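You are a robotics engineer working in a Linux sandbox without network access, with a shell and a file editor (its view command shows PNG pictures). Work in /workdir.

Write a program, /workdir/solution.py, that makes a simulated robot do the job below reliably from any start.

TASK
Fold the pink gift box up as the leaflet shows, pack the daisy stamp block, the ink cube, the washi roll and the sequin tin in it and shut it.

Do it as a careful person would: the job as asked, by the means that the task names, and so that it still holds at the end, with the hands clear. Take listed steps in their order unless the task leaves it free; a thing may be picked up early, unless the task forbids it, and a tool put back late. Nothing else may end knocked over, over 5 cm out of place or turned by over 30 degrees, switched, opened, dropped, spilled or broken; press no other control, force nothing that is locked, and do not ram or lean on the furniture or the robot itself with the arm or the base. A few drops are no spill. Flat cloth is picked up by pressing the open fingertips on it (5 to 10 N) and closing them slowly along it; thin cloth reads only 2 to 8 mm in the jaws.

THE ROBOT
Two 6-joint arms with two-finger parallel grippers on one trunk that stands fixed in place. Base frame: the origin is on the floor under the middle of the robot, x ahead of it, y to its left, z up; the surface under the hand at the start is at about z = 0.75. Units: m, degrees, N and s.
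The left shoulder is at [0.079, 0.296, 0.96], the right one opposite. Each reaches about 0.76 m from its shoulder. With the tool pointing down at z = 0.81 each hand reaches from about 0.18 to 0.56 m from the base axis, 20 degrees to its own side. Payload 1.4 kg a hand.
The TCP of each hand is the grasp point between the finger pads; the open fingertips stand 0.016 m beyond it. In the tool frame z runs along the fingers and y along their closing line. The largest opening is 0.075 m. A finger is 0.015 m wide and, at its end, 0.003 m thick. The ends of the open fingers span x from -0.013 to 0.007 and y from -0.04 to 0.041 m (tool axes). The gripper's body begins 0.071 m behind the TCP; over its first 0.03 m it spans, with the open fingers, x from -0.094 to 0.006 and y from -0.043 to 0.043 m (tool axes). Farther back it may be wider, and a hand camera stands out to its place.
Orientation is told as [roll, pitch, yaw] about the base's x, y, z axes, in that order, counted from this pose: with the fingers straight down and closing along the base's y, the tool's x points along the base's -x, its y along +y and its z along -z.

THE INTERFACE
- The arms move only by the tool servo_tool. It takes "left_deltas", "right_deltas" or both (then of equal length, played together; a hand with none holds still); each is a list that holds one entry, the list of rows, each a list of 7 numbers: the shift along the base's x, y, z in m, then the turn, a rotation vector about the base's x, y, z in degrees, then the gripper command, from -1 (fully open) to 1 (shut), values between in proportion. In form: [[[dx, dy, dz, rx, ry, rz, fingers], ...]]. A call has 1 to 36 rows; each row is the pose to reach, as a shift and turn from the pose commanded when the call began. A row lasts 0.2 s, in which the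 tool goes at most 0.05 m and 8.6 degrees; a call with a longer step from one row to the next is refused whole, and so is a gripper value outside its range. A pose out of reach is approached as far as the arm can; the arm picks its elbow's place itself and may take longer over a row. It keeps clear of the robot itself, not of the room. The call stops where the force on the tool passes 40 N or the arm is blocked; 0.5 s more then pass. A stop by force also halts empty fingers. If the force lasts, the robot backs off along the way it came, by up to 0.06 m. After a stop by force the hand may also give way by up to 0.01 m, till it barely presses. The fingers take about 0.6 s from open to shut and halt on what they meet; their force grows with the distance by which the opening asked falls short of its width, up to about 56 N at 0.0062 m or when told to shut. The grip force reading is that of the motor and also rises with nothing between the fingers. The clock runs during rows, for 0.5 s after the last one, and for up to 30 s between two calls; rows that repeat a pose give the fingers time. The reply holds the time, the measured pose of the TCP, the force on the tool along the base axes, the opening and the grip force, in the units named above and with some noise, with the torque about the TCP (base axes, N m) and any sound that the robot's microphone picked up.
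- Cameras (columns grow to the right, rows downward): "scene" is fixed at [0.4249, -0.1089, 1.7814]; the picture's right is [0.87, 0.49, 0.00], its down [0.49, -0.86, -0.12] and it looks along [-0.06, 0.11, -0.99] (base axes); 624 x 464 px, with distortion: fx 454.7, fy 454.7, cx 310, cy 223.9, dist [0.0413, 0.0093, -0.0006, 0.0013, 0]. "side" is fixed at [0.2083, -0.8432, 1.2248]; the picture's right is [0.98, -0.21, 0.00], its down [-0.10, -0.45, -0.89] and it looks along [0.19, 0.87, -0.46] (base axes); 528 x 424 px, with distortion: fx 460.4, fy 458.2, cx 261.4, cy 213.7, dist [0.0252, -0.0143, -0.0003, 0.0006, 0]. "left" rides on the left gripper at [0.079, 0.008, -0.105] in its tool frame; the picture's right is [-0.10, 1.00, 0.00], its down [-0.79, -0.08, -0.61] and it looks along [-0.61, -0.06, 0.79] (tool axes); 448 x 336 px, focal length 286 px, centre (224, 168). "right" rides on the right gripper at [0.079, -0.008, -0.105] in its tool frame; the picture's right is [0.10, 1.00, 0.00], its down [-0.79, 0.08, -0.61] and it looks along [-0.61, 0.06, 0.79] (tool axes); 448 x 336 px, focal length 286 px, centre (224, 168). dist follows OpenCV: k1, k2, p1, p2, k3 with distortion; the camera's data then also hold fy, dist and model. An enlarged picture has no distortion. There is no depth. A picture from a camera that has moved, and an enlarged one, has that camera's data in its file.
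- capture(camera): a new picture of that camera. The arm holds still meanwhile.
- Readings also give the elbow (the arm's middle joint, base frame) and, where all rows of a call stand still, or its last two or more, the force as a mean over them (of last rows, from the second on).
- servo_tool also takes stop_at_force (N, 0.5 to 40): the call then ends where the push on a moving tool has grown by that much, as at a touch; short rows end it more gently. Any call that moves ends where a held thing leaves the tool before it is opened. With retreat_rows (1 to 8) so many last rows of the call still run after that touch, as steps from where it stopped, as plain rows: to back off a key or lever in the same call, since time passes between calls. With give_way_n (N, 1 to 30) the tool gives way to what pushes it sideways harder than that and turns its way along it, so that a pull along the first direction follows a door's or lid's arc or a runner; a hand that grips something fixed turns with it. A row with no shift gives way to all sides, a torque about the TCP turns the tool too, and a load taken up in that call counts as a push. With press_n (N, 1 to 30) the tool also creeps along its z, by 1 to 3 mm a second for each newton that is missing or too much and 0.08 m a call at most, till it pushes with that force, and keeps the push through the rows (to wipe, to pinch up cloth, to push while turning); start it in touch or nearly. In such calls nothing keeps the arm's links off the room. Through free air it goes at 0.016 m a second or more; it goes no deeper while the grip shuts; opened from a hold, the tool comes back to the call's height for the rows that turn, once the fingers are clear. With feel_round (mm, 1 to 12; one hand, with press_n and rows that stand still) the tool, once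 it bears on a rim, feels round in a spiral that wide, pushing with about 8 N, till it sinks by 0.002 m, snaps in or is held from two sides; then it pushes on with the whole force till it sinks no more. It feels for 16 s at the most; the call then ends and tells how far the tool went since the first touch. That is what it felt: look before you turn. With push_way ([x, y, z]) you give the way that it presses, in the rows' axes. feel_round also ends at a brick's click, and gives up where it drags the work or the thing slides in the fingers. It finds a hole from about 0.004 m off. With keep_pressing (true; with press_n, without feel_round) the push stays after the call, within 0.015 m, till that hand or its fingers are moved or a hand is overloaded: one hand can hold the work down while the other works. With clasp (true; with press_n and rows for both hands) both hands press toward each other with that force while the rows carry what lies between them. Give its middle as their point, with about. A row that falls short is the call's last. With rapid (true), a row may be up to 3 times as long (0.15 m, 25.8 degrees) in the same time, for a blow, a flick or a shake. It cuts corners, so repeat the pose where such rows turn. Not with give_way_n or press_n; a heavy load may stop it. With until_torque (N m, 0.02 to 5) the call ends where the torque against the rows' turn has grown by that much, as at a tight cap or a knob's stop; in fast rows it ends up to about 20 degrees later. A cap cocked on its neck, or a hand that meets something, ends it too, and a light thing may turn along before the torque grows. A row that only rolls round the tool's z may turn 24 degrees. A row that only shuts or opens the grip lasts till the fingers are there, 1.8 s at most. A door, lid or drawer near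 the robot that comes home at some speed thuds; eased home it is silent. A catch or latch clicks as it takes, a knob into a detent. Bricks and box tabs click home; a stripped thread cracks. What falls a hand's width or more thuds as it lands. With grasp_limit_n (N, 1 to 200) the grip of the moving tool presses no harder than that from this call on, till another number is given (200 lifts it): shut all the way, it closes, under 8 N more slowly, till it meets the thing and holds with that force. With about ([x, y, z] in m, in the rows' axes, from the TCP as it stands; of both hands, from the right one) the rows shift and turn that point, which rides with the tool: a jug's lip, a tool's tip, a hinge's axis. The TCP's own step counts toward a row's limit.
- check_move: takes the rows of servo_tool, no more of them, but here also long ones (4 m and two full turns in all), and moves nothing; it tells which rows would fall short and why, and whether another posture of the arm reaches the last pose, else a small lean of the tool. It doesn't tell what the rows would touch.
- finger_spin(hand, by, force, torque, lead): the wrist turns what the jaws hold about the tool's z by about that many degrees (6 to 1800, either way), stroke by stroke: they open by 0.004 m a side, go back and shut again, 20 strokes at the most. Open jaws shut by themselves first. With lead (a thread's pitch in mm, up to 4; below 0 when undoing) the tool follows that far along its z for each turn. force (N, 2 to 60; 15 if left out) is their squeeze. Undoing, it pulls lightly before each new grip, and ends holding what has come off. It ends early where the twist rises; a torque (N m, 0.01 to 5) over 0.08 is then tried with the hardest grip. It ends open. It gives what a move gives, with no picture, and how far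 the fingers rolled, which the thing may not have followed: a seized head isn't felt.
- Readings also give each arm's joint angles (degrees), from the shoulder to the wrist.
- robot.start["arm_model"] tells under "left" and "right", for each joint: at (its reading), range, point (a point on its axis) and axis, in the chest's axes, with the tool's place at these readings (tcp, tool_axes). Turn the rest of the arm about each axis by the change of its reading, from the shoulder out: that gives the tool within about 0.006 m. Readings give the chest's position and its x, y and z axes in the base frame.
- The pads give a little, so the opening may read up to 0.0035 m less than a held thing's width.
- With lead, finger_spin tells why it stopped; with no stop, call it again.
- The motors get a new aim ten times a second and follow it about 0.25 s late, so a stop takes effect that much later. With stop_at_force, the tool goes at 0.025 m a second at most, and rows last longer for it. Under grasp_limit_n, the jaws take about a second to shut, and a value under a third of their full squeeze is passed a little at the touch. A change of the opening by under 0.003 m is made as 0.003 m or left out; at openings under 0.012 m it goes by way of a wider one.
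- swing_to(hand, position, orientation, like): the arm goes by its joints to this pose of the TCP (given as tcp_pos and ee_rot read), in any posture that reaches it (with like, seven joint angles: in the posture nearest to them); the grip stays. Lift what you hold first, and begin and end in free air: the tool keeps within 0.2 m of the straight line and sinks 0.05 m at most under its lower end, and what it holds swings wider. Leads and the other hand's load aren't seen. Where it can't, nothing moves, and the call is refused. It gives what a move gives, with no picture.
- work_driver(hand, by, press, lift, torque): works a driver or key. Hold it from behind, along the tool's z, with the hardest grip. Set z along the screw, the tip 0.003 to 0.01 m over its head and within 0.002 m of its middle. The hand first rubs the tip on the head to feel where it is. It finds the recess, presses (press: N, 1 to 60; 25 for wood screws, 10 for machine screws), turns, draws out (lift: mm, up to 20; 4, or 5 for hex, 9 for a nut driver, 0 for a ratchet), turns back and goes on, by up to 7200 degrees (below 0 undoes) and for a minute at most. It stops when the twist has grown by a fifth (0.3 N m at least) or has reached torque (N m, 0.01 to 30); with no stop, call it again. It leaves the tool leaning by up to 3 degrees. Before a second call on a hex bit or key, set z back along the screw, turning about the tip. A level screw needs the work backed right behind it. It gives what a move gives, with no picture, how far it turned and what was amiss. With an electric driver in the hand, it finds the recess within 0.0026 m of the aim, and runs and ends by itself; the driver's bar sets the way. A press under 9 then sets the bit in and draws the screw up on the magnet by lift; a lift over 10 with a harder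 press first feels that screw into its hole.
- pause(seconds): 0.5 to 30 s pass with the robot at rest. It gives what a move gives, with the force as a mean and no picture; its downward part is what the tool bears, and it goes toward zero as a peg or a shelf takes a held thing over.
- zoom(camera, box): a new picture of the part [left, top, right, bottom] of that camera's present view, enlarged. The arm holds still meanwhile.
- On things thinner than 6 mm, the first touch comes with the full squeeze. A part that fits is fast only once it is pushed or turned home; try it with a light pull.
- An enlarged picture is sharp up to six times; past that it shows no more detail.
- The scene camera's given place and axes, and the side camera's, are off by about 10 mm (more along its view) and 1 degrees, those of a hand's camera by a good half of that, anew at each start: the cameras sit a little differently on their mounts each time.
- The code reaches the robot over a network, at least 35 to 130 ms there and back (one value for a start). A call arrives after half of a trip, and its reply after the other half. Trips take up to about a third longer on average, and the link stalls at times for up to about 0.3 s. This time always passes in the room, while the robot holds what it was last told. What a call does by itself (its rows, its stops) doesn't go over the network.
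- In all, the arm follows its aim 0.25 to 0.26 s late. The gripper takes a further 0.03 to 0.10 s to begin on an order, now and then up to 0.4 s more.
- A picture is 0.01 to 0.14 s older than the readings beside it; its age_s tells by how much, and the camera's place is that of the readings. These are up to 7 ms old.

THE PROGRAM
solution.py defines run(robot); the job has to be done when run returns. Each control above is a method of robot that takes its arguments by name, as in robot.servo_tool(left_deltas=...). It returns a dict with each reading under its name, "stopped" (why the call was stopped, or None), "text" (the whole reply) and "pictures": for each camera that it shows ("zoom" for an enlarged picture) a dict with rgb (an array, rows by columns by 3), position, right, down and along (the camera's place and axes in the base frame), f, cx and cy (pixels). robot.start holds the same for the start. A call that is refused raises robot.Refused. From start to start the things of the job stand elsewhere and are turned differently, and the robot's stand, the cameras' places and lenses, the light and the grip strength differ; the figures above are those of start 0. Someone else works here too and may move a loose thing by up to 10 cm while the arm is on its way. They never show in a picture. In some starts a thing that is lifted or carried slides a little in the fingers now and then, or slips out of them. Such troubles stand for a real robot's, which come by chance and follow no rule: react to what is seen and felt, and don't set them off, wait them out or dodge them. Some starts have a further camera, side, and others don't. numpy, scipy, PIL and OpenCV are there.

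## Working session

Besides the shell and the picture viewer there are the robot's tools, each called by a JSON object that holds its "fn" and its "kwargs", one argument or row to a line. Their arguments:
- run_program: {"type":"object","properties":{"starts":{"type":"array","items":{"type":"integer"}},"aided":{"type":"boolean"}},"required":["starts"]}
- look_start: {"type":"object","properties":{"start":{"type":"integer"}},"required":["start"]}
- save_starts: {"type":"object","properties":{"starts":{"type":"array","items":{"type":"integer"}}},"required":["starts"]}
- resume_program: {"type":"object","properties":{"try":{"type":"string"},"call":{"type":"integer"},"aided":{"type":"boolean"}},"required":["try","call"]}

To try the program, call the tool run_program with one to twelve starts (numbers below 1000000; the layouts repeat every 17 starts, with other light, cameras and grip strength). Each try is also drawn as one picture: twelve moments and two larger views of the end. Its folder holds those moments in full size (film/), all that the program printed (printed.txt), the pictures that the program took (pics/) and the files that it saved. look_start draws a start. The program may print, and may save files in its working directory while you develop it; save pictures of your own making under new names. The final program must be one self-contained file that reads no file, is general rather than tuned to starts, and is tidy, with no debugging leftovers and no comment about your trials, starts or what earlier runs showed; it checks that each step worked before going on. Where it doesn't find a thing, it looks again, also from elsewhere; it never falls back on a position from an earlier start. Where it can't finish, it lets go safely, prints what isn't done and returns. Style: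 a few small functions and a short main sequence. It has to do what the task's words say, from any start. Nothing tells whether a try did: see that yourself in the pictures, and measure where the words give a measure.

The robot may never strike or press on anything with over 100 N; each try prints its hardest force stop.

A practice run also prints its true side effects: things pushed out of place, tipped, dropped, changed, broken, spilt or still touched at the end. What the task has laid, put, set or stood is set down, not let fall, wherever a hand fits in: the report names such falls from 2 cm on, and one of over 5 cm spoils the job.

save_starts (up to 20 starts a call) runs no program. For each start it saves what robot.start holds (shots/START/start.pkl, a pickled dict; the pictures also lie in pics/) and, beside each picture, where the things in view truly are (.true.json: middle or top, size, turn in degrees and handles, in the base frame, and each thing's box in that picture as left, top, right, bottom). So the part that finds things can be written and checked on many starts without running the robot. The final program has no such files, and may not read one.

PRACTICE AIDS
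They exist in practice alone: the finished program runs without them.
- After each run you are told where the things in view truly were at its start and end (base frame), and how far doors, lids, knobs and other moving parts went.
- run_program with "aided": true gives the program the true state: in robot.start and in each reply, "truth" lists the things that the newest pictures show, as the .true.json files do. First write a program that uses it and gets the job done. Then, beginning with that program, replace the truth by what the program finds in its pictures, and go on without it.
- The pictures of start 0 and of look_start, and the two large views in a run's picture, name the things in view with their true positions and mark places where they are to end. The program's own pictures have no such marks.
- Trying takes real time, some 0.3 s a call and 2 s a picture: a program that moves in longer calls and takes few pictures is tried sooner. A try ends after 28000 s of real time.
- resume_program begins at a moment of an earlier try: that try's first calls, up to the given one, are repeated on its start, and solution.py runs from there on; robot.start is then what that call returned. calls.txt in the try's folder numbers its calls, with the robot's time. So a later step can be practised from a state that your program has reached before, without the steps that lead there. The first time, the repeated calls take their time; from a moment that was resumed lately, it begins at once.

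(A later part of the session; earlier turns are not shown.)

{"fn": "run_program", "kwargs": {
  "starts": [180,173,167,130,185,174,175,176,177,178],
  "aided": true
}}

```text
start 180: the program ran to its end; ended at 996 s after 442 calls; force stops 0; side effects: none; picture: runs/141_start180/film.png
truly, at the start (base frame, m): pink gift box middle [0.477, -0.131, 0.751], turned 176.0 degrees; daisy stamp block middle [0.346, 0.181, 0.768], turned 109.0 degrees; pink gift box inside top [0.477, -0.133, 0.753], turned 176.0 degrees; ink cube middle [0.326, 0.258, 0.768], turned 99.0 degrees; washi roll middle [0.433, 0.203, 0.768], turned -75.0 degrees; sequin tin middle [0.413, 0.281, 0.767], turned 115.0 degrees; pink gift box right side middle [0.357, -0.123, 0.751], turned to 0.0 degrees (shut 90.0, open 0.0); order board middle [0.38, 0.231, 0.754], turned 105.0 degrees; pink gift box right front ear middle [0.365, -0.011, 0.751], turned to -0.0 degrees (shut 90.0, open 0.0); pink gift box right back ear middle [0.349, -0.233, 0.751], turned to 0.0 degrees (shut 90.0, open 0.0); pink gift box front wall middle [0.485, -0.021, 0.751], turned to -0.0 degrees (shut 90.0, open 0.0); pink gift box wall top middle [0.487, 0.007, 0.751], turned to -0.0 degrees (shut 90.0, open 0.0); pink gift box inner wall middle [0.489, 0.034, 0.751], turned to 0.0 degrees (shut 90.0, open 0.0); pink gift box back wall middle [0.469, -0.242, 0.751], turned to -0.0 degrees (shut 90.0, open 0.0); pink gift box right lid wing middle [0.351, -0.342, 0.751], turned to 0.0 degrees (shut 90.0, open 0.0); pink gift box left side middle [0.597, -0.14, 0.751], turned to 0.0 degrees (shut 90.0, open 0.0)
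truly, at the end (base frame, m): pink gift box middle [0.372, -0.225, 0.751], turned 171.0 degrees; daisy stamp block middle [0.346, 0.181, 0.768], turned 109.0 degrees; pink gift box inside top [0.371, -0.226, 0.753], turned 171.0 degrees; ink cube middle [0.326, 0.258, 0.768], turned 99.0 degrees; washi roll middle [0.433, 0.203, 0.768], turned -75.0 degrees; sequin tin middle [0.413, 0.281, 0.767], turned 115.0 degrees; pink gift box lid flap middle [0.32, -0.538, 0.752], turned to 0.0 degrees (shut 90.0, open 0.0); pink gift box right lid wing middle [0.227, -0.423, 0.752], turned to 0.0 degrees (shut 90.0, open 0.0); pink gift box lid middle [0.336, -0.438, 0.752], turned to -0.1 degrees (shut 90.0, open 0.0); pink gift box left lid wing middle [0.445, -0.459, 0.752], turned to 0.0 degrees (shut 90.0, open 0.0); pink gift box right back ear middle [0.289, -0.295, 0.776], turned to 90.4 degrees (shut 90.0, open 0.0); pink gift box back wall middle [0.354, -0.334, 0.752], turned to 0.1 degrees (shut 90.0, open 0.0); pink gift box left back ear middle [0.427, -0.32, 0.776], turned to 87.1 degrees (shut 90.0, open 0.0); order board middle [0.38, 0.231, 0.754], turned 105.0 degrees; pink gift box right side middle [0.276, -0.209, 0.776], turned to 88.9 degrees (shut 90.0, open 0.0); pink gift box left side middle [0.467, -0.241, 0.776], turned to 88.9 degrees (shut 90.0, open 0.0)
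truly, parts that move: pink gift box right side turns from 90 (shut) to 0 (open) degrees: 0 at the start, 0 to 143.8 on the way, 88.9 at the end; pink gift box right front ear turns from 90 (shut) to 0 (open) degrees: -0 at the start, -21.6 to 147.8 on the way, 89.6 at the end; pink gift box right back ear turns from 90 (shut) to 0 (open) degrees: 0 at the start, -21.5 to 152.4 on the way, 90.4 at the end; pink gift box front wall turns from 90 (shut) to 0 (open) degrees: -0 at the start, -0.1 to 90.8 on the way, 89.4 at the end; pink gift box wall top turns from 90 (shut) to 0 (open) degrees: -0 at the start, -0 to 98.5 on the way, 83.1 at the end; pink gift box inner wall turns from 90 (shut) to 0 (open) degrees: 0 at the start, -0.5 to 110 on the way, 96 at the end; pink gift box back wall turns from 90 (shut) to 0 (open) degrees: -0 at the start, -0.6 to 1 on the way, 0.1 at the end; pink gift box right lid wing turns from 90 (shut) to 0 (open) degrees: 0 at the start, 0 to 0 on the way, 0 at the end

start 173: the program ran to its end; ended at 955 s after 424 calls; force stops 0; side effects: none; picture: runs/141_start173/film.png
truly, at the start (base frame, m): pink gift box middle [0.552, -0.21, 0.751], turned 159.0 degrees; daisy stamp block middle [0.492, 0.154, 0.768], turned -45.0 degrees; pink gift box inside top [0.551, -0.212, 0.753], turned 159.0 degrees; ink cube middle [0.544, 0.093, 0.768], turned -55.0 degrees; washi roll middle [0.424, 0.095, 0.768], turned 131.0 degrees; sequin tin middle [0.476, 0.034, 0.767], turned -39.0 degrees; pink gift box right side middle [0.439, -0.167, 0.751], turned to 0.0 degrees (shut 90.0, open 0.0); pink gift box right back ear middle [0.4, -0.27, 0.751], turned to 0.0 degrees (shut 90.0, open 0.0); pink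 gift box right front ear middle [0.479, -0.062, 0.751], turned to -0.0 degrees (shut 90.0, open 0.0); pink gift box right lid wing middle [0.37, -0.375, 0.751], turned to 0.0 degrees (shut 90.0, open 0.0); pink gift box back wall middle [0.512, -0.313, 0.751], turned to -0.0 degrees (shut 90.0, open 0.0); pink gift box front wall middle [0.591, -0.106, 0.751], turned to -0.0 degrees (shut 90.0, open 0.0); order board middle [0.484, 0.094, 0.754], turned -49.0 degrees; pink gift box wall top middle [0.601, -0.081, 0.751], turned to -0.0 degrees (shut 90.0, open 0.0); pink gift box lid middle [0.475, -0.412, 0.751], turned to 0.0 degrees (shut 90.0, open 0.0); pink gift box inner wall middle [0.611, -0.056, 0.751], turned to 0.0 degrees (shut 90.0, open 0.0)
truly, at the end (base frame, m): pink gift box middle [0.398, -0.218, 0.751], turned 170.0 degrees; daisy stamp block middle [0.492, 0.154, 0.768], turned -45.0 degrees; pink gift box inside top [0.398, -0.22, 0.753], turned 170.0 degrees; ink cube middle [0.544, 0.093, 0.768], turned -55.0 degrees; washi roll middle [0.424, 0.095, 0.768], turned 131.0 degrees; sequin tin middle [0.476, 0.034, 0.767], turned -39.0 degrees; pink gift box lid flap middle [0.345, -0.531, 0.752], turned to 0.0 degrees (shut 90.0, open 0.0); pink gift box right lid wing middle [0.253, -0.416, 0.752], turned to -0.0 degrees (shut 90.0, open 0.0); pink gift box lid middle [0.362, -0.431, 0.752], turned to -0.0 degrees (shut 90.0, open 0.0); pink gift box right back ear middle [0.315, -0.289, 0.776], turned to 89.1 degrees (shut 90.0, open 0.0); pink gift box back wall middle [0.38, -0.327, 0.752], turned to 0.0 degrees (shut 90.0, open 0.0); pink gift box left lid wing middle [0.471, -0.453, 0.752], turned to 0.0 degrees (shut 90.0, open 0.0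); pink gift box left back ear middle [0.453, -0.314, 0.776], turned to 86.1 degrees (shut 90.0, open 0.0); pink gift box right side middle [0.302, -0.202, 0.776], turned to 88.9 degrees (shut 90.0, open 0.0); pink gift box left side middle [0.494, -0.234, 0.776], turned to 88.9 degrees (shut 90.0, open 0.0)
truly, parts that move: pink gift box right side turns from 90 (shut) to 0 (open) degrees: 0 at the start, 0 to 143.7 on the way, 88.9 at the end; pink gift box right back ear turns from 90 (shut) to 0 (open) degrees: 0 at the start, -21.2 to 150.1 on the way, 89.1 at the end; pink gift box right front ear turns from 90 (shut) to 0 (open) degrees: -0 at the start, -21.3 to 152.7 on the way, 89.6 at the end; pink gift box right lid wing turns from 90 (shut) to 0 (open) degrees: 0 at the start, 0 to 0 on the way, -0 at the end; pink gift box back wall turns from 90 (shut) to 0 (open) degrees: -0 at the start, -0.5 to 0.1 on the way, 0 at the end; pink gift box front wall turns from 90 (shut) to 0 (open) degrees: -0 at the start, -0.1 to 91.3 on the way, 89.5 at the end; pink gift box wall top turns from 90 (shut) to 0 (open) degrees: -0 at the start, -0 to 97.7 on the way, 80.9 at the end; pink gift box lid turns from 90 (shut) to 0 (open) degrees: 0 at the start, -0.1 to 0.2 on the way, -0 at the end

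start 167: the program ran to its end; ended at 849 s after 364 calls; force stops 0; side effects: none; picture: runs/141_start167/film.png
truly, at the start (base frame, m): pink gift box middle [0.51, -0.159, 0.751], turned 166.0 degrees; daisy stamp block middle [0.635, 0.145, 0.768], turned -128.0 degrees; pink gift box inside top [0.509, -0.16, 0.753], turned 166.0 degrees; ink cube middle [0.581, 0.085, 0.768], turned -138.0 degrees; washi roll middle [0.568, 0.205, 0.768], turned 48.0 degrees; sequin tin middle [0.514, 0.145, 0.767], turned -122.0 degrees; pink gift box right side middle [0.393, -0.129, 0.751], turned to 0.0 degrees (shut 90.0, open 0.0); pink gift box right front ear middle [0.421, -0.02, 0.751], turned to -0.0 degrees (shut 90.0, open 0.0); pink gift box right back ear middle [0.366, -0.236, 0.751], turned to 0.0 degrees (shut 90.0, open 0.0); pink gift box front wall middle [0.537, -0.051, 0.751], turned to -0.0 degrees (shut 90.0, open 0.0); pink gift box right lid wing middle [0.349, -0.344, 0.751], turned to 0.0 degrees (shut 90.0, open 0.0); pink gift box wall top middle [0.544, -0.025, 0.751], turned to -0.0 degrees (shut 90.0, open 0.0); pink gift box back wall middle [0.483, -0.266, 0.751], turned to -0.0 degrees (shut 90.0, open 0.0); pink gift box inner wall middle [0.55, 0.001, 0.751], turned to 0.0 degrees (shut 90.0, open 0.0); pink gift box lid middle [0.457, -0.368, 0.751], turned to 0.0 degrees (shut 90.0, open 0.0)
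truly, at the end (base frame, m): pink gift box middle [0.365, -0.156, 0.752], turned 167.0 degrees; daisy stamp block middle [0.635, 0.145, 0.768], turned -128.0 degrees; pink gift box inside top [0.365, -0.158, 0.753], turned 167.0 degrees; ink cube middle [0.581, 0.085, 0.768], turned -138.0 degrees; washi roll middle [0.568, 0.205, 0.768], turned 48.0 degrees; sequin tin middle [0.514, 0.145, 0.767], turned -122.0 degrees; pink gift box lid flap middle [0.295, -0.465, 0.752], turned to 1.3 degrees (shut 90.0, open 0.0); pink gift box lid middle [0.317, -0.367, 0.752], turned to -0.1 degrees (shut 90.0, open 0.0); pink gift box right lid wing middle [0.209, -0.345, 0.752], turned to -0.0 degrees (shut 90.0, open 0.0); pink gift box left lid wing middle [0.424, -0.394, 0.752], turned to 1.2 degrees (shut 90.0, open 0.0); pink gift box back wall middle [0.341, -0.264, 0.752], turned to 0.1 degrees (shut 90.0, open 0.0); pink gift box right back ear middle [0.278, -0.221, 0.776], turned to 90.6 degrees (shut 90.0, open 0.0); pink gift box left back ear middle [0.415, -0.254, 0.776], turned to 87.2 degrees (shut 90.0, open 0.0); pink gift box right side middle [0.27, -0.135, 0.776], turned to 88.8 degrees (shut 90.0, open 0.0)
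truly, parts that move: pink gift box right side turns from 90 (shut) to 0 (open) degrees: 0 at the start, 0 to 143.4 on the way, 88.8 at the end; pink gift box right front ear turns from 90 (shut) to 0 (open) degrees: -0 at the start, -20.5 to 142.2 on the way, 89.6 at the end; pink gift box right back ear turns from 90 (shut) to 0 (open) degrees: 0 at the start, -20.5 to 153.2 on the way, 90.6 at the end; pink gift box front wall turns from 90 (shut) to 0 (open) degrees: -0 at the start, -0.1 to 91.6 on the way, 89.4 at the end; pink gift box right lid wing turns from 90 (shut) to 0 (open) degrees: 0 at the start, 0 to 0 on the way, -0 at the end; pink gift box wall top turns from 90 (shut) to 0 (open) degrees: -0 at the start, -0 to 97.7 on the way, 82.4 at the end; pink gift box back wall turns from 90 (shut) to 0 (open) degrees: -0 at the start, -0.5 to 13.6 on the way, 0.1 at the end; pink gift box inner wall turns from 90 (shut) to 0 (open) degrees: 0 at the start, 0 to 108.4 on the way, 96.7 at the end

start 130: the program ran to its end; ended at 926 s after 406 calls; force stops 0; side effects: none; picture: runs/141_start130/film.png
truly, at the start (base frame, m): pink gift box middle [0.488, -0.3, 0.751], turned 168.0 degrees; daisy stamp block middle [0.515, 0.005, 0.768], turned 150.0 degrees; pink gift box inside top [0.488, -0.302, 0.753], turned 168.0 degrees; ink cube middle [0.449, 0.05, 0.768], turned 140.0 degrees; washi roll middle [0.565, 0.08, 0.768], turned -34.0 degrees; sequin tin middle [0.499, 0.125, 0.767], turned 156.0 degrees; pink gift box right side middle [0.37, -0.276, 0.751], turned to 0.0 degrees (shut 90.0, open 0.0); pink gift box right back ear middle [0.348, -0.384, 0.751], turned to 0.0 degrees (shut 90.0, open 0.0);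 pink gift box right front ear middle [0.392, -0.165, 0.751], turned to -0.0 degrees (shut 90.0, open 0.0); pink gift box back wall middle [0.466, -0.408, 0.751], turned to -0.0 degrees (shut 90.0, open 0.0); pink gift box front wall middle [0.51, -0.191, 0.751], turned to -0.0 degrees (shut 90.0, open 0.0); pink gift box wall top middle [0.516, -0.165, 0.751], turned to -0.0 degrees (shut 90.0, open 0.0); pink gift box inner wall middle [0.521, -0.138, 0.751], turned to 0.0 degrees (shut 90.0, open 0.0); pink gift box right lid wing middle [0.335, -0.493, 0.751], turned to 0.0 degrees (shut 90.0, open 0.0); pink gift box lid middle [0.444, -0.512, 0.751], turned to 0.0 degrees (shut 90.0, open 0.0); pink gift box left side middle [0.606, -0.324, 0.751], turned to 0.0 degrees (shut 90.0, open 0.0)
truly, at the end (base frame, m): pink gift box middle [0.387, -0.238, 0.752], turned 168.0 degrees; daisy stamp block middle [0.478, 0.021, 0.768], turned 132.0 degrees; pink gift box inside top [0.386, -0.239, 0.753], turned 168.0 degrees; ink cube middle [0.448, 0.05, 0.768], turned 140.0 degrees; washi roll middle [0.564, 0.08, 0.768], turned -34.0 degrees; sequin tin middle [0.498, 0.125, 0.767], turned 156.0 degrees; pink gift box lid flap middle [0.319, -0.547, 0.751], turned to 0.0 degrees (shut 90.0, open 0.0); pink gift box right lid wing middle [0.232, -0.428, 0.752], turned to -0.0 degrees (shut 90.0, open 0.0); pink gift box lid middle [0.341, -0.449, 0.752], turned to -0.0 degrees (shut 90.0, open 0.0); pink gift box right back ear middle [0.301, -0.304, 0.776], turned to 90.2 degrees (shut 90.0, open 0.0); pink gift box back wall middle [0.363, -0.346, 0.752], turned to 0.0 degrees (shut 90.0, open 0.0); pink gift box left lid wing middle [0.448, -0.475, 0.752],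 turned to 0.1 degrees (shut 90.0, open 0.0); pink gift box left back ear middle [0.437, -0.335, 0.776], turned to 86.7 degrees (shut 90.0, open 0.0); pink gift box right side middle [0.292, -0.217, 0.776], turned to 88.8 degrees (shut 90.0, open 0.0); pink gift box left side middle [0.481, -0.258, 0.776], turned to 88.8 degrees (shut 90.0, open 0.0); pink gift box wall top middle [0.404, -0.156, 0.8], turned to 79.5 degrees (shut 90.0, open 0.0)
truly, parts that move: pink gift box right side turns from 90 (shut) to 0 (open) degrees: 0 at the start, 0 to 143.3 on the way, 88.8 at the end; pink gift box right back ear turns from 90 (shut) to 0 (open) degrees: 0 at the start, -20.4 to 152 on the way, 90.2 at the end; pink gift box right front ear turns from 90 (shut) to 0 (open) degrees: -0 at the start, -20.4 to 150.9 on the way, 89.6 at the end; pink gift box back wall turns from 90 (shut) to 0 (open) degrees: -0 at the start, -0.5 to 0.1 on the way, 0 at the end; pink gift box front wall turns from 90 (shut) to 0 (open) degrees: -0 at the start, -0.1 to 90.8 on the way, 89.5 at the end; pink gift box wall top turns from 90 (shut) to 0 (open) degrees: -0 at the start, -0 to 98.4 on the way, 79.5 at the end; pink gift box inner wall turns from 90 (shut) to 0 (open) degrees: 0 at the start, 0 to 110.9 on the way, 99.5 at the end; pink gift box right lid wing turns from 90 (shut) to 0 (open) degrees: 0 at the start, 0 to 0 on the way, -0 at the end

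start 185: the program ran to its end; ended at 955 s after 405 calls; force stops 0; side effects: none; picture: runs/141_start185/film.png
truly, at the start (base frame, m): pink gift box middle [0.419, -0.158, 0.751], turned 166.0 degrees; daisy stamp block middle [0.421, 0.173, 0.768], turned -105.0 degrees; pink gift box inside top [0.419, -0.16, 0.753], turned 166.0 degrees; ink cube middle [0.396, 0.097, 0.768], turned -115.0 degrees; washi roll middle [0.336, 0.201, 0.768], turned 71.0 degrees; sequin tin middle [0.311, 0.125, 0.767], turned -99.0 degrees; pink gift box right side middle [0.302, -0.129, 0.751], turned to 0.0 degrees (shut 90.0, open 0.0); pink gift box right front ear middle [0.33, -0.019, 0.751], turned to -0.0 degrees (shut 90.0, open 0.0); pink gift box front wall middle [0.446, -0.05, 0.751], turned to -0.0 degrees (shut 90.0, open 0.0); pink gift box right back ear middle [0.276, -0.235, 0.751], turned to 0.0 degrees (shut 90.0, open 0.0); pink gift box wall top middle [0.453, -0.024, 0.751], turned to -0.0 degrees (shut 90.0, open 0.0); order board middle [0.366, 0.149, 0.754], turned -109.0 degrees; pink gift box inner wall middle [0.46, 0.002, 0.751], turned to 0.0 degrees (shut 90.0, open 0.0); pink gift box back wall middle [0.392, -0.265, 0.751], turned to -0.0 degrees (shut 90.0, open 0.0); pink gift box left side middle [0.536, -0.187, 0.751], turned to 0.0 degrees (shut 90.0, open 0.0); pink gift box left front ear middle [0.564, -0.078, 0.751], turned to -0.0 degrees (shut 90.0, open 0.0)
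truly, at the end (base frame, m): pink gift box middle [0.376, -0.221, 0.751], turned 169.0 degrees; daisy stamp block middle [0.421, 0.173, 0.768], turned -105.0 degrees; pink gift box inside top [0.376, -0.222, 0.753], turned 169.0 degrees; ink cube middle [0.396, 0.097, 0.768], turned -115.0 degrees; washi roll middle [0.336, 0.201, 0.768], turned 71.0 degrees; sequin tin middle [0.311, 0.125, 0.767], turned -99.0 degrees; pink gift box lid flap middle [0.314, -0.532, 0.752], turned to 0.0 degrees (shut 90.0, open 0.0); pink gift box right lid wing middle [0.225, -0.414, 0.752], turned to 0.0 degrees (shut 90.0, open 0.0); pink gift box lid middle [0.334, -0.433, 0.752], turned to -0.1 degrees (shut 90.0, open 0.0); pink gift box left lid wing middle [0.442, -0.458, 0.752], turned to 0.0 degrees (shut 90.0, open 0.0); pink gift box right back ear middle [0.291, -0.288, 0.776], turned to 90.7 degrees (shut 90.0, open 0.0); pink gift box back wall middle [0.355, -0.329, 0.752], turned to 0.1 degrees (shut 90.0, open 0.0); pink gift box left back ear middle [0.428, -0.317, 0.776], turned to 87.4 degrees (shut 90.0, open 0.0); pink gift box right side middle [0.281, -0.202, 0.776], turned to 88.7 degrees (shut 90.0, open 0.0); pink gift box left side middle [0.472, -0.24, 0.776], turned to 88.7 degrees (shut 90.0, open 0.0)
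truly, parts that move: pink gift box right side turns from 90 (shut) to 0 (open) degrees: 0 at the start, 0 to 140.3 on the way, 88.7 at the end; pink gift box right front ear turns from 90 (shut) to 0 (open) degrees: -0 at the start, -12.1 to 147.9 on the way, 89.6 at the end; pink gift box front wall turns from 90 (shut) to 0 (open) degrees: -0 at the start, -0.1 to 91.1 on the way, 89.5 at the end; pink gift box right back ear turns from 90 (shut) to 0 (open) degrees: 0 at the start, -12 to 152.8 on the way, 90.7 at the end; pink gift box wall top turns from 90 (shut) to 0 (open) degrees: -0 at the start, -0.1 to 96.9 on the way, 80.3 at the end; pink gift box inner wall turns from 90 (shut) to 0 (open) degrees: 0 at the start, 0 to 110.1 on the way, 98.7 at the end; pink gift box back wall turns from 90 (shut) to 0 (open) degrees: -0 at the start, -0.4 to 0.2 on the way, 0.1 at the end; pink gift box left side turns from 90 (shut) to 0 (open) degrees: 0 at the start, 0 to 142.7 on the way, 88.7 at the end

start 174: the program ran to its end; ended at 887 s after 377 calls; force stops 0; side effects: none; picture: runs/141_start174/film.png
truly, at the start (base frame, m): pink gift box middle [0.431, -0.19, 0.751], turned 141.0 degrees; daisy stamp block middle [0.361, 0.151, 0.768], turned 20.0 degrees; pink gift box inside top [0.43, -0.191, 0.753], turned 141.0 degrees; ink cube middle [0.438, 0.173, 0.768], turned 10.0 degrees; washi roll middle [0.386, 0.065, 0.768], turned -164.0 degrees; sequin tin middle [0.463, 0.087, 0.767], turned 26.0 degrees; pink gift box right side middle [0.338, -0.113, 0.751], turned to 0.0 degrees (shut 90.0, open 0.0); pink gift box right back ear middle [0.268, -0.198, 0.751], turned to 0.0 degrees (shut 90.0, open 0.0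); order board middle [0.412, 0.119, 0.754], turned 16.0 degrees; pink gift box right front ear middle [0.41, -0.026, 0.751], turned to -0.0 degrees (shut 90.0, open 0.0); pink gift box back wall middle [0.361, -0.275, 0.751], turned to -0.0 degrees (shut 90.0, open 0.0); pink gift box right lid wing middle [0.207, -0.289, 0.751], turned to 0.0 degrees (shut 90.0, open 0.0); pink gift box front wall middle [0.502, -0.104, 0.751], turned to -0.0 degrees (shut 90.0, open 0.0); pink gift box wall top middle [0.519, -0.083, 0.751], turned to -0.0 degrees (shut 90.0, open 0.0); pink gift box lid middle [0.294, -0.357, 0.751], turned to -0.0 degrees (shut 90.0, open 0.0); pink gift box inner wall middle [0.536, -0.062, 0.751], turned to -0.0 degrees (shut 90.0, open 0.0)
truly, at the end (base frame, m): pink gift box middle [0.377, -0.225, 0.752], turned 168.0 degrees; daisy stamp block middle [0.361, 0.151, 0.768], turned 20.0 degrees; pink gift box inside top [0.377, -0.227, 0.753], turned 168.0 degrees; ink cube middle [0.438, 0.173, 0.768], turned 10.0 degrees; washi roll middle [0.386, 0.065, 0.768], turned -164.0 degrees; sequin tin middle [0.463, 0.087, 0.767], turned 26.0 degrees; pink gift box lid flap middle [0.31, -0.535, 0.751], turned to 0.0 degrees (shut 90.0, open 0.0); pink gift box right lid wing middle [0.223, -0.416, 0.752], turned to 0.0 degrees (shut 90.0, open 0.0); pink gift box lid middle [0.331, -0.437, 0.752], turned to -0.0 degrees (shut 90.0, open 0.0); pink gift box left lid wing middle [0.439, -0.463, 0.752], turned to 0.0 degrees (shut 90.0, open 0.0); pink gift box right back ear middle [0.291, -0.291, 0.776], turned to 92.0 degrees (shut 90.0, open 0.0); pink gift box back wall middle [0.354, -0.333, 0.752], turned to 0.0 degrees (shut 90.0,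 open 0.0); pink gift box left back ear middle [0.428, -0.323, 0.776], turned to 86.6 degrees (shut 90.0, open 0.0); pink gift box right side middle [0.282, -0.205, 0.776], turned to 88.7 degrees (shut 90.0, open 0.0); pink gift box left side middle [0.472, -0.246, 0.776], turned to 88.7 degrees (shut 90.0, open 0.0)
truly, parts that move: pink gift box right side turns from 90 (shut) to 0 (open) degrees: 0 at the start, 0 to 144.3 on the way, 88.7 at the end; pink gift box right back ear turns from 90 (shut) to 0 (open) degrees: 0 at the start, -23.1 to 154.6 on the way, 92 at the end; pink gift box right front ear turns from 90 (shut) to 0 (open) degrees: -0 at the start, -23.1 to 152.2 on the way, 89.6 at the end; pink gift box back wall turns from 90 (shut) to 0 (open) degrees: -0 at the start, -0.6 to 0.1 on the way, 0 at the end; pink gift box right lid wing turns from 90 (shut) to 0 (open) degrees: 0 at the start, 0 to 0 on the way, 0 at the end; pink gift box front wall turns from 90 (shut) to 0 (open) degrees: -0 at the start, -0.1 to 90.8 on the way, 89.5 at the end; pink gift box wall top turns from 90 (shut) to 0 (open) degrees: -0 at the start, -0 to 98.6 on the way, 80.6 at the end; pink gift box lid turns from 90 (shut) to 0 (open) degrees: -0 at the start, -0.2 to 0.3 on the way, -0 at the end

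start 175: the program ran to its end; ended at 938 s after 390 calls; force stops 0; side effects: none; picture: runs/141_start175/film.png
truly, at the start (base frame, m): pink gift box middle [0.486, -0.206, 0.751], turned 171.0 degrees; daisy stamp block middle [0.509, 0.186, 0.768], turned 39.0 degrees; pink gift box inside top [0.486, -0.208, 0.753], turned 171.0 degrees; ink cube middle [0.574, 0.232, 0.768], turned 29.0 degrees; washi roll middle [0.561, 0.113, 0.768], turned -145.0 degrees; sequin tin middle [0.626, 0.159, 0.767], turned 45.0 degrees; pink gift box right front ear middle [0.384, -0.077, 0.751], turned to -0.0 degrees (shut 90.0, open 0.0); pink gift box right side middle [0.367, -0.188, 0.751], turned to 0.0 degrees (shut 90.0, open 0.0); pink gift box right back ear middle [0.351, -0.297, 0.751], turned to 0.0 degrees (shut 90.0, open 0.0); pink gift box front wall middle [0.503, -0.097, 0.751], turned to -0.0 degrees (shut 90.0, open 0.0); pink gift box wall top middle [0.507, -0.07, 0.751], turned to -0.0 degrees (shut 90.0, open 0.0); pink gift box inner wall middle [0.511, -0.043, 0.751], turned to 0.0 degrees (shut 90.0, open 0.0); pink gift box back wall middle [0.47, -0.316, 0.751], turned to -0.0 degrees (shut 90.0, open 0.0); pink gift box right lid wing middle [0.344, -0.407, 0.751], turned to 0.0 degrees (shut 90.0, open 0.0); pink gift box left front ear middle [0.622, -0.113, 0.751], turned to -0.0 degrees (shut 90.0, open 0.0)
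truly, at the end (base frame, m): pink gift box middle [0.379, -0.175, 0.751], turned 168.0 degrees; daisy stamp block middle [0.509, 0.186, 0.768], turned 39.0 degrees; pink gift box inside top [0.378, -0.177, 0.753], turned 168.0 degrees; ink cube middle [0.574, 0.232, 0.768], turned 29.0 degrees; washi roll middle [0.561, 0.113, 0.768], turned -145.0 degrees; sequin tin middle [0.626, 0.159, 0.767], turned 45.0 degrees; pink gift box lid flap middle [0.311, -0.485, 0.752], turned to 0.6 degrees (shut 90.0, open 0.0); pink gift box right lid wing middle [0.224, -0.366, 0.751], turned to -0.0 degrees (shut 90.0, open 0.0); pink gift box lid middle [0.332, -0.386, 0.752], turned to -0.0 degrees (shut 90.0, open 0.0); pink gift box left lid wing middle [0.44, -0.413, 0.752], turned to 1.1 degrees (shut 90.0, open 0.0); pink gift box back wall middle [0.355, -0.283, 0.752], turned to 0.0 degrees (shut 90.0, open 0.0); pink gift box right back ear middle [0.293, -0.241, 0.776], turned to 90.7 degrees (shut 90.0, open 0.0); pink gift box left back ear middle [0.429, -0.273, 0.776], turned to 86.5 degrees (shut 90.0, open 0.0); pink gift box right side middle [0.284, -0.154, 0.776], turned to 88.8 degrees (shut 90.0, open 0.0)
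truly, parts that move: pink gift box right front ear turns from 90 (shut) to 0 (open) degrees: -0 at the start, -23.2 to 150.1 on the way, 89.6 at the end; pink gift box right side turns from 90 (shut) to 0 (open) degrees: 0 at the start, 0 to 144.4 on the way, 88.8 at the end; pink gift box right back ear turns from 90 (shut) to 0 (open) degrees: 0 at the start, -23.1 to 152.8 on the way, 90.7 at the end; pink gift box front wall turns from 90 (shut) to 0 (open) degrees: -0 at the start, -0.1 to 90.9 on the way, 89.5 at the end; pink gift box wall top turns from 90 (shut) to 0 (open) degrees: -0 at the start, -0 to 98.2 on the way, 80.1 at the end; pink gift box inner wall turns from 90 (shut) to 0 (open) degrees: 0 at the start, -1 to 110.6 on the way, 98.9 at the end; pink gift box back wall turns from 90 (shut) to 0 (open) degrees: -0 at the start, -0.4 to 0.1 on the way, 0 at the end; pink gift box right lid wing turns from 90 (shut) to 0 (open) degrees: 0 at the start, 0 to 0 on the way, -0 at the end

start 176: the program ran to its end; ended at 989 s after 422 calls; force stops 1, the hardest at 40 N; side effects: none; picture: runs/141_start176/film.png
truly, at the start (base frame, m): pink gift box middle [0.411, -0.119, 0.751], turned -171.0 degrees; daisy stamp block middle [0.35, 0.221, 0.768], turned 65.0 degrees; pink gift box inside top [0.411, -0.12, 0.753], turned -171.0 degrees; ink cube middle [0.389, 0.291, 0.768], turned 55.0 degrees; washi roll middle [0.428, 0.177, 0.768], turned -119.0 degrees; sequin tin middle [0.467, 0.247, 0.767], turned 71.0 degrees; pink gift box right front ear middle [0.274, -0.027, 0.751], turned to -0.0 degrees (shut 90.0, open 0.0); pink gift box right side middle [0.292, -0.138, 0.751], turned to 0.0 degrees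 (shut 90.0, open 0.0); pink gift box front wall middle [0.394, -0.009, 0.751], turned to -0.0 degrees (shut 90.0, open 0.0); pink gift box wall top middle [0.389, 0.018, 0.751], turned to -0.0 degrees (shut 90.0, open 0.0); pink gift box inner wall middle [0.385, 0.044, 0.751], turned to 0.0 degrees (shut 90.0, open 0.0); pink gift box right back ear middle [0.309, -0.246, 0.751], turned to 0.0 degrees (shut 90.0, open 0.0); pink gift box back wall middle [0.428, -0.228, 0.751], turned to -0.0 degrees (shut 90.0, open 0.0); pink gift box left front ear middle [0.512, 0.011, 0.751], turned to -0.0 degrees (shut 90.0, open 0.0); pink gift box left side middle [0.53, -0.1, 0.751], turned to 0.0 degrees (shut 90.0, open 0.0); pink gift box right lid wing middle [0.336, -0.353, 0.751], turned to 0.0 degrees (shut 90.0, open 0.0)
truly, at the end (base frame, m): pink gift box middle [0.373, -0.197, 0.752], turned 170.0 degrees; daisy stamp block middle [0.35, 0.221, 0.768], turned 65.0 degrees; pink gift box inside top [0.372, -0.198, 0.753], turned 170.0 degrees; ink cube middle [0.389, 0.291, 0.768], turned 55.0 degrees; washi roll middle [0.428, 0.177, 0.768], turned -119.0 degrees; sequin tin middle [0.467, 0.247, 0.767], turned 71.0 degrees; pink gift box lid flap middle [0.316, -0.509, 0.752], turned to 0.0 degrees (shut 90.0, open 0.0); pink gift box right lid wing middle [0.225, -0.393, 0.752], turned to 0.1 degrees (shut 90.0, open 0.0); pink gift box lid middle [0.334, -0.41, 0.751], turned to -0.0 degrees (shut 90.0, open 0.0); pink gift box left lid wing middle [0.442, -0.432, 0.752], turned to 0.0 degrees (shut 90.0, open 0.0); pink gift box right back ear middle [0.289, -0.267, 0.776], turned to 88.1 degrees (shut 90.0, open 0.0); pink gift box back wall middle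 [0.353, -0.306, 0.752], turned to 0.0 degrees (shut 90.0, open 0.0); pink gift box left back ear middle [0.427, -0.293, 0.776], turned to 86.6 degrees (shut 90.0, open 0.0); order board middle [0.409, 0.234, 0.754], turned 61.0 degrees; pink gift box right side middle [0.277, -0.179, 0.776], turned to 88.8 degrees (shut 90.0, open 0.0); pink gift box left side middle [0.468, -0.214, 0.776], turned to 88.8 degrees (shut 90.0, open 0.0)
truly, parts that move: pink gift box right front ear turns from 90 (shut) to 0 (open) degrees: -0 at the start, -25.6 to 150.1 on the way, 89.6 at the end; pink gift box right side turns from 90 (shut) to 0 (open) degrees: 0 at the start, 0 to 145.2 on the way, 88.8 at the end; pink gift box front wall turns from 90 (shut) to 0 (open) degrees: -0 at the start, -0.1 to 90.8 on the way, 89.5 at the end; pink gift box wall top turns from 90 (shut) to 0 (open) degrees: -0 at the start, -0 to 98.4 on the way, 80.4 at the end; pink gift box inner wall turns from 90 (shut) to 0 (open) degrees: 0 at the start, 0 to 109.1 on the way, 98.6 at the end; pink gift box right back ear turns from 90 (shut) to 0 (open) degrees: 0 at the start, -25.6 to 150.1 on the way, 88.1 at the end; pink gift box back wall turns from 90 (shut) to 0 (open) degrees: -0 at the start, -0.3 to 0.1 on the way, 0 at the end; pink gift box left front ear turns from 90 (shut) to 0 (open) degrees: -0 at the start, -20.7 to 147.2 on the way, 89.6 at the end

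start 177: the program ran to its end; ended at 947 s after 405 calls; force stops 1, the hardest at 40 N; side effects: none; picture: runs/141_start177/film.png
truly, at the start (base frame, m): pink gift box middle [0.435, -0.115, 0.751], turned 172.0 degrees; daisy stamp block middle [0.45, 0.257, 0.768], turned -80.0 degrees; pink gift box inside top [0.435, -0.117, 0.753], turned 172.0 degrees; ink cube middle [0.459, 0.177, 0.768], turned -90.0 degrees; washi roll middle [0.36, 0.247, 0.768], turned 96.0 degrees; sequin tin middle [0.369, 0.167, 0.767], turned -74.0 degrees; pink gift box right side middle [0.315, -0.098, 0.751], turned to 0.0 degrees (shut 90.0, open 0.0); order board middle [0.409, 0.212, 0.754], turned -84.0 degrees; pink gift box right front ear middle [0.332, 0.013, 0.751], turned to -0.0 degrees (shut 90.0, open 0.0); pink gift box right back ear middle [0.3, -0.207, 0.751], turned to 0.0 degrees (shut 90.0, open 0.0); pink gift box front wall middle [0.451, -0.006, 0.751], turned to -0.0 degrees (shut 90.0, open 0.0); pink gift box wall top middle [0.455, 0.021, 0.751], turned to -0.0 degrees (shut 90.0, open 0.0); pink gift box inner wall middle [0.459, 0.048, 0.751], turned to 0.0 degrees (shut 90.0, open 0.0); pink gift box back wall middle [0.419, -0.225, 0.751], turned to -0.0 degrees (shut 90.0, open 0.0); pink gift box right lid wing middle [0.293, -0.316, 0.751], turned to 0.0 degrees (shut 90.0, open 0.0); pink gift box left side middle [0.554, -0.133, 0.751], turned to 0.0 degrees (shut 90.0, open 0.0)
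truly, at the end (base frame, m): pink gift box middle [0.376, -0.219, 0.752], turned 169.0 degrees; daisy stamp block middle [0.45, 0.257, 0.768], turned -80.0 degrees; pink gift box inside top [0.376, -0.22, 0.753], turned 169.0 degrees; ink cube middle [0.459, 0.177, 0.768], turned -90.0 degrees; washi roll middle [0.36, 0.247, 0.768], turned 96.0 degrees; sequin tin middle [0.369, 0.167, 0.767], turned -74.0 degrees; pink gift box lid flap middle [0.316, -0.53, 0.752], turned to 0.0 degrees (shut 90.0, open 0.0); pink gift box right lid wing middle [0.226, -0.413, 0.752], turned to 0.0 degrees (shut 90.0, open 0.0); pink gift box lid middle [0.335, -0.431, 0.752], turned to -0.0 degrees (shut 90.0, open 0.0); pink gift box left lid wing middle [0.443, -0.455, 0.752], turned to 0.0 degrees (shut 90.0, open 0.0); pink gift box right back ear middle [0.292, -0.287, 0.776], turned to 90.2 degrees (shut 90.0, open 0.0); pink gift box back wall middle [0.355, -0.327, 0.752], turned to 0.0 degrees (shut 90.0, open 0.0); pink gift box left back ear middle [0.429, -0.315, 0.776], turned to 86.6 degrees (shut 90.0, open 0.0); pink gift box right side middle [0.281, -0.2, 0.776], turned to 88.8 degrees (shut 90.0, open 0.0); order board middle [0.409, 0.212, 0.754], turned -84.0 degrees; pink gift box left side middle [0.471, -0.237, 0.776], turned to 88.8 degrees (shut 90.0, open 0.0)
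truly, parts that move: pink gift box right side turns from 90 (shut) to 0 (open) degrees: 0 at the start, 0 to 145.1 on the way, 88.8 at the end; pink gift box right front ear turns from 90 (shut) to 0 (open) degrees: -0 at the start, -25.1 to 150.6 on the way, 89.6 at the end; pink gift box right back ear turns from 90 (shut) to 0 (open) degrees: 0 at the start, -25.1 to 151.8 on the way, 90.2 at the end; pink gift box front wall turns from 90 (shut) to 0 (open) degrees: -0 at the start, -0.1 to 90.6 on the way, 89.5 at the end; pink gift box wall top turns from 90 (shut) to 0 (open) degrees: -0 at the start, -0 to 98.5 on the way, 79.8 at the end; pink gift box inner wall turns from 90 (shut) to 0 (open) degrees: 0 at the start, 0 to 111 on the way, 99.2 at the end; pink gift box back wall turns from 90 (shut) to 0 (open) degrees: -0 at the start, -0.4 to 0.1 on the way, 0 at the end; pink gift box right lid wing turns from 90 (shut) to 0 (open) degrees: 0 at the start, 0 to 0 on the way, 0 at the end

start 178: the program ran to its end; ended at 934 s after 414 calls; force stops 0; side effects: none; picture: runs/141_start178/film.png
truly, at the start (base frame, m): pink gift box middle [0.367, -0.228, 0.751], turned 179.0 degrees; daisy stamp block middle [0.442, 0.105, 0.768], turned -127.0 degrees; pink gift box inside top [0.367, -0.23, 0.753], turned 179.0 degrees; ink cube middle [0.39, 0.044, 0.768], turned -137.0 degrees; washi roll middle [0.374, 0.164, 0.768], turned 49.0 degrees; sequin tin middle [0.322, 0.103, 0.767], turned -121.0 degrees; pink gift box right front ear middle [0.249, -0.113, 0.751], turned to -0.0 degrees (shut 90.0, open 0.0); pink gift box right side middle [0.247, -0.225, 0.751], turned to 0.0 degrees (shut 90.0, open 0.0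); pink gift box front wall middle [0.37, -0.117, 0.751], turned to -0.0 degrees (shut 90.0, open 0.0); pink gift box wall top middle [0.37, -0.09, 0.751], turned to -0.0 degrees (shut 90.0, open 0.0); pink gift box inner wall middle [0.371, -0.063, 0.751], turned to 0.0 degrees (shut 90.0, open 0.0); pink gift box right back ear middle [0.245, -0.336, 0.751], turned to 0.0 degrees (shut 90.0, open 0.0); pink gift box back wall middle [0.365, -0.339, 0.751], turned to -0.0 degrees (shut 90.0, open 0.0); pink gift box left front ear middle [0.49, -0.118, 0.751], turned to -0.0 degrees (shut 90.0, open 0.0); pink gift box left side middle [0.488, -0.231, 0.751], turned to 0.0 degrees (shut 90.0, open 0.0); pink gift box left back ear middle [0.485, -0.341, 0.751], turned to 0.0 degrees (shut 90.0, open 0.0)
truly, at the end (base frame, m): pink gift box middle [0.352, -0.232, 0.752], turned 170.0 degrees; daisy stamp block middle [0.442, 0.105, 0.768], turned -127.0 degrees; pink gift box inside top [0.351, -0.233, 0.753], turned 170.0 degrees; ink cube middle [0.39, 0.044, 0.768], turned -137.0 degrees; washi roll middle [0.374, 0.164, 0.768], turned 49.0 degrees; sequin tin middle [0.322, 0.103, 0.767], turned -121.0 degrees; pink gift box lid flap middle [0.298, -0.545, 0.752], turned to 0.0 degrees (shut 90.0, open 0.0); pink gift box lid middle [0.315, -0.445, 0.752], turned to -0.0 degrees (shut 90.0, open 0.0); pink gift box right lid wing middle [0.206, -0.43, 0.752], turned to 0.0 degrees (shut 90.0, open 0.0); pink gift box left lid wing middle [0.424, -0.467, 0.752], turned to 0.0 degrees (shut 90.0, open 0.0); pink gift box right back ear middle [0.269, -0.302, 0.776], turned to 90.8 degrees (shut 90.0, open 0.0); pink gift box back wall middle [0.333, -0.341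, 0.752], turned to 0.0 degrees (shut 90.0, open 0.0); pink gift box left back ear middle [0.406, -0.327, 0.776], turned to 87.1 degrees (shut 90.0, open 0.0); pink gift box right side middle [0.256, -0.216, 0.776], turned to 88.8 degrees (shut 90.0, open 0.0); pink gift box left side middle [0.447, -0.248, 0.776], turned to 88.8 degrees (shut 90.0, open 0.0); pink gift box wall top middle [0.366, -0.149, 0.8], turned to 80.7 degrees (shut 90.0, open 0.0)
truly, parts that move: pink gift box right front ear turns from 90 (shut) to 0 (open) degrees: -0 at the start, -23.6 to 150.5 on the way, 89.6 at the end; pink gift box right side turns from 90 (shut) to 0 (open) degrees: 0 at the start, 0 to 144.5 on the way, 88.8 at the end; pink gift box front wall turns from 90 (shut) to 0 (open) degrees: -0 at the start, -0.1 to 90.8 on the way, 89.5 at the end; pink gift box wall top turns from 90 (shut) to 0 (open) degrees: -0 at the start, -0 to 98.6 on the way, 80.7 at the end; pink gift box inner wall turns from 90 (shut) to 0 (open) degrees: 0 at the start, -0.4 to 109 on the way, 98.3 at the end; pink gift box right back ear turns from 90 (shut) to 0 (open) degrees: 0 at the start, -23.6 to 152.9 on the way, 90.8 at the end; pink gift box back wall turns from 90 (shut) to 0 (open) degrees: -0 at the start, -0.7 to 0.1 on the way, 0 at the end; pink gift box left front ear turns from 90 (shut) to 0 (open) degrees: -0 at the start, -17.6 to 150.3 on the way, 89.6 at the end
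```

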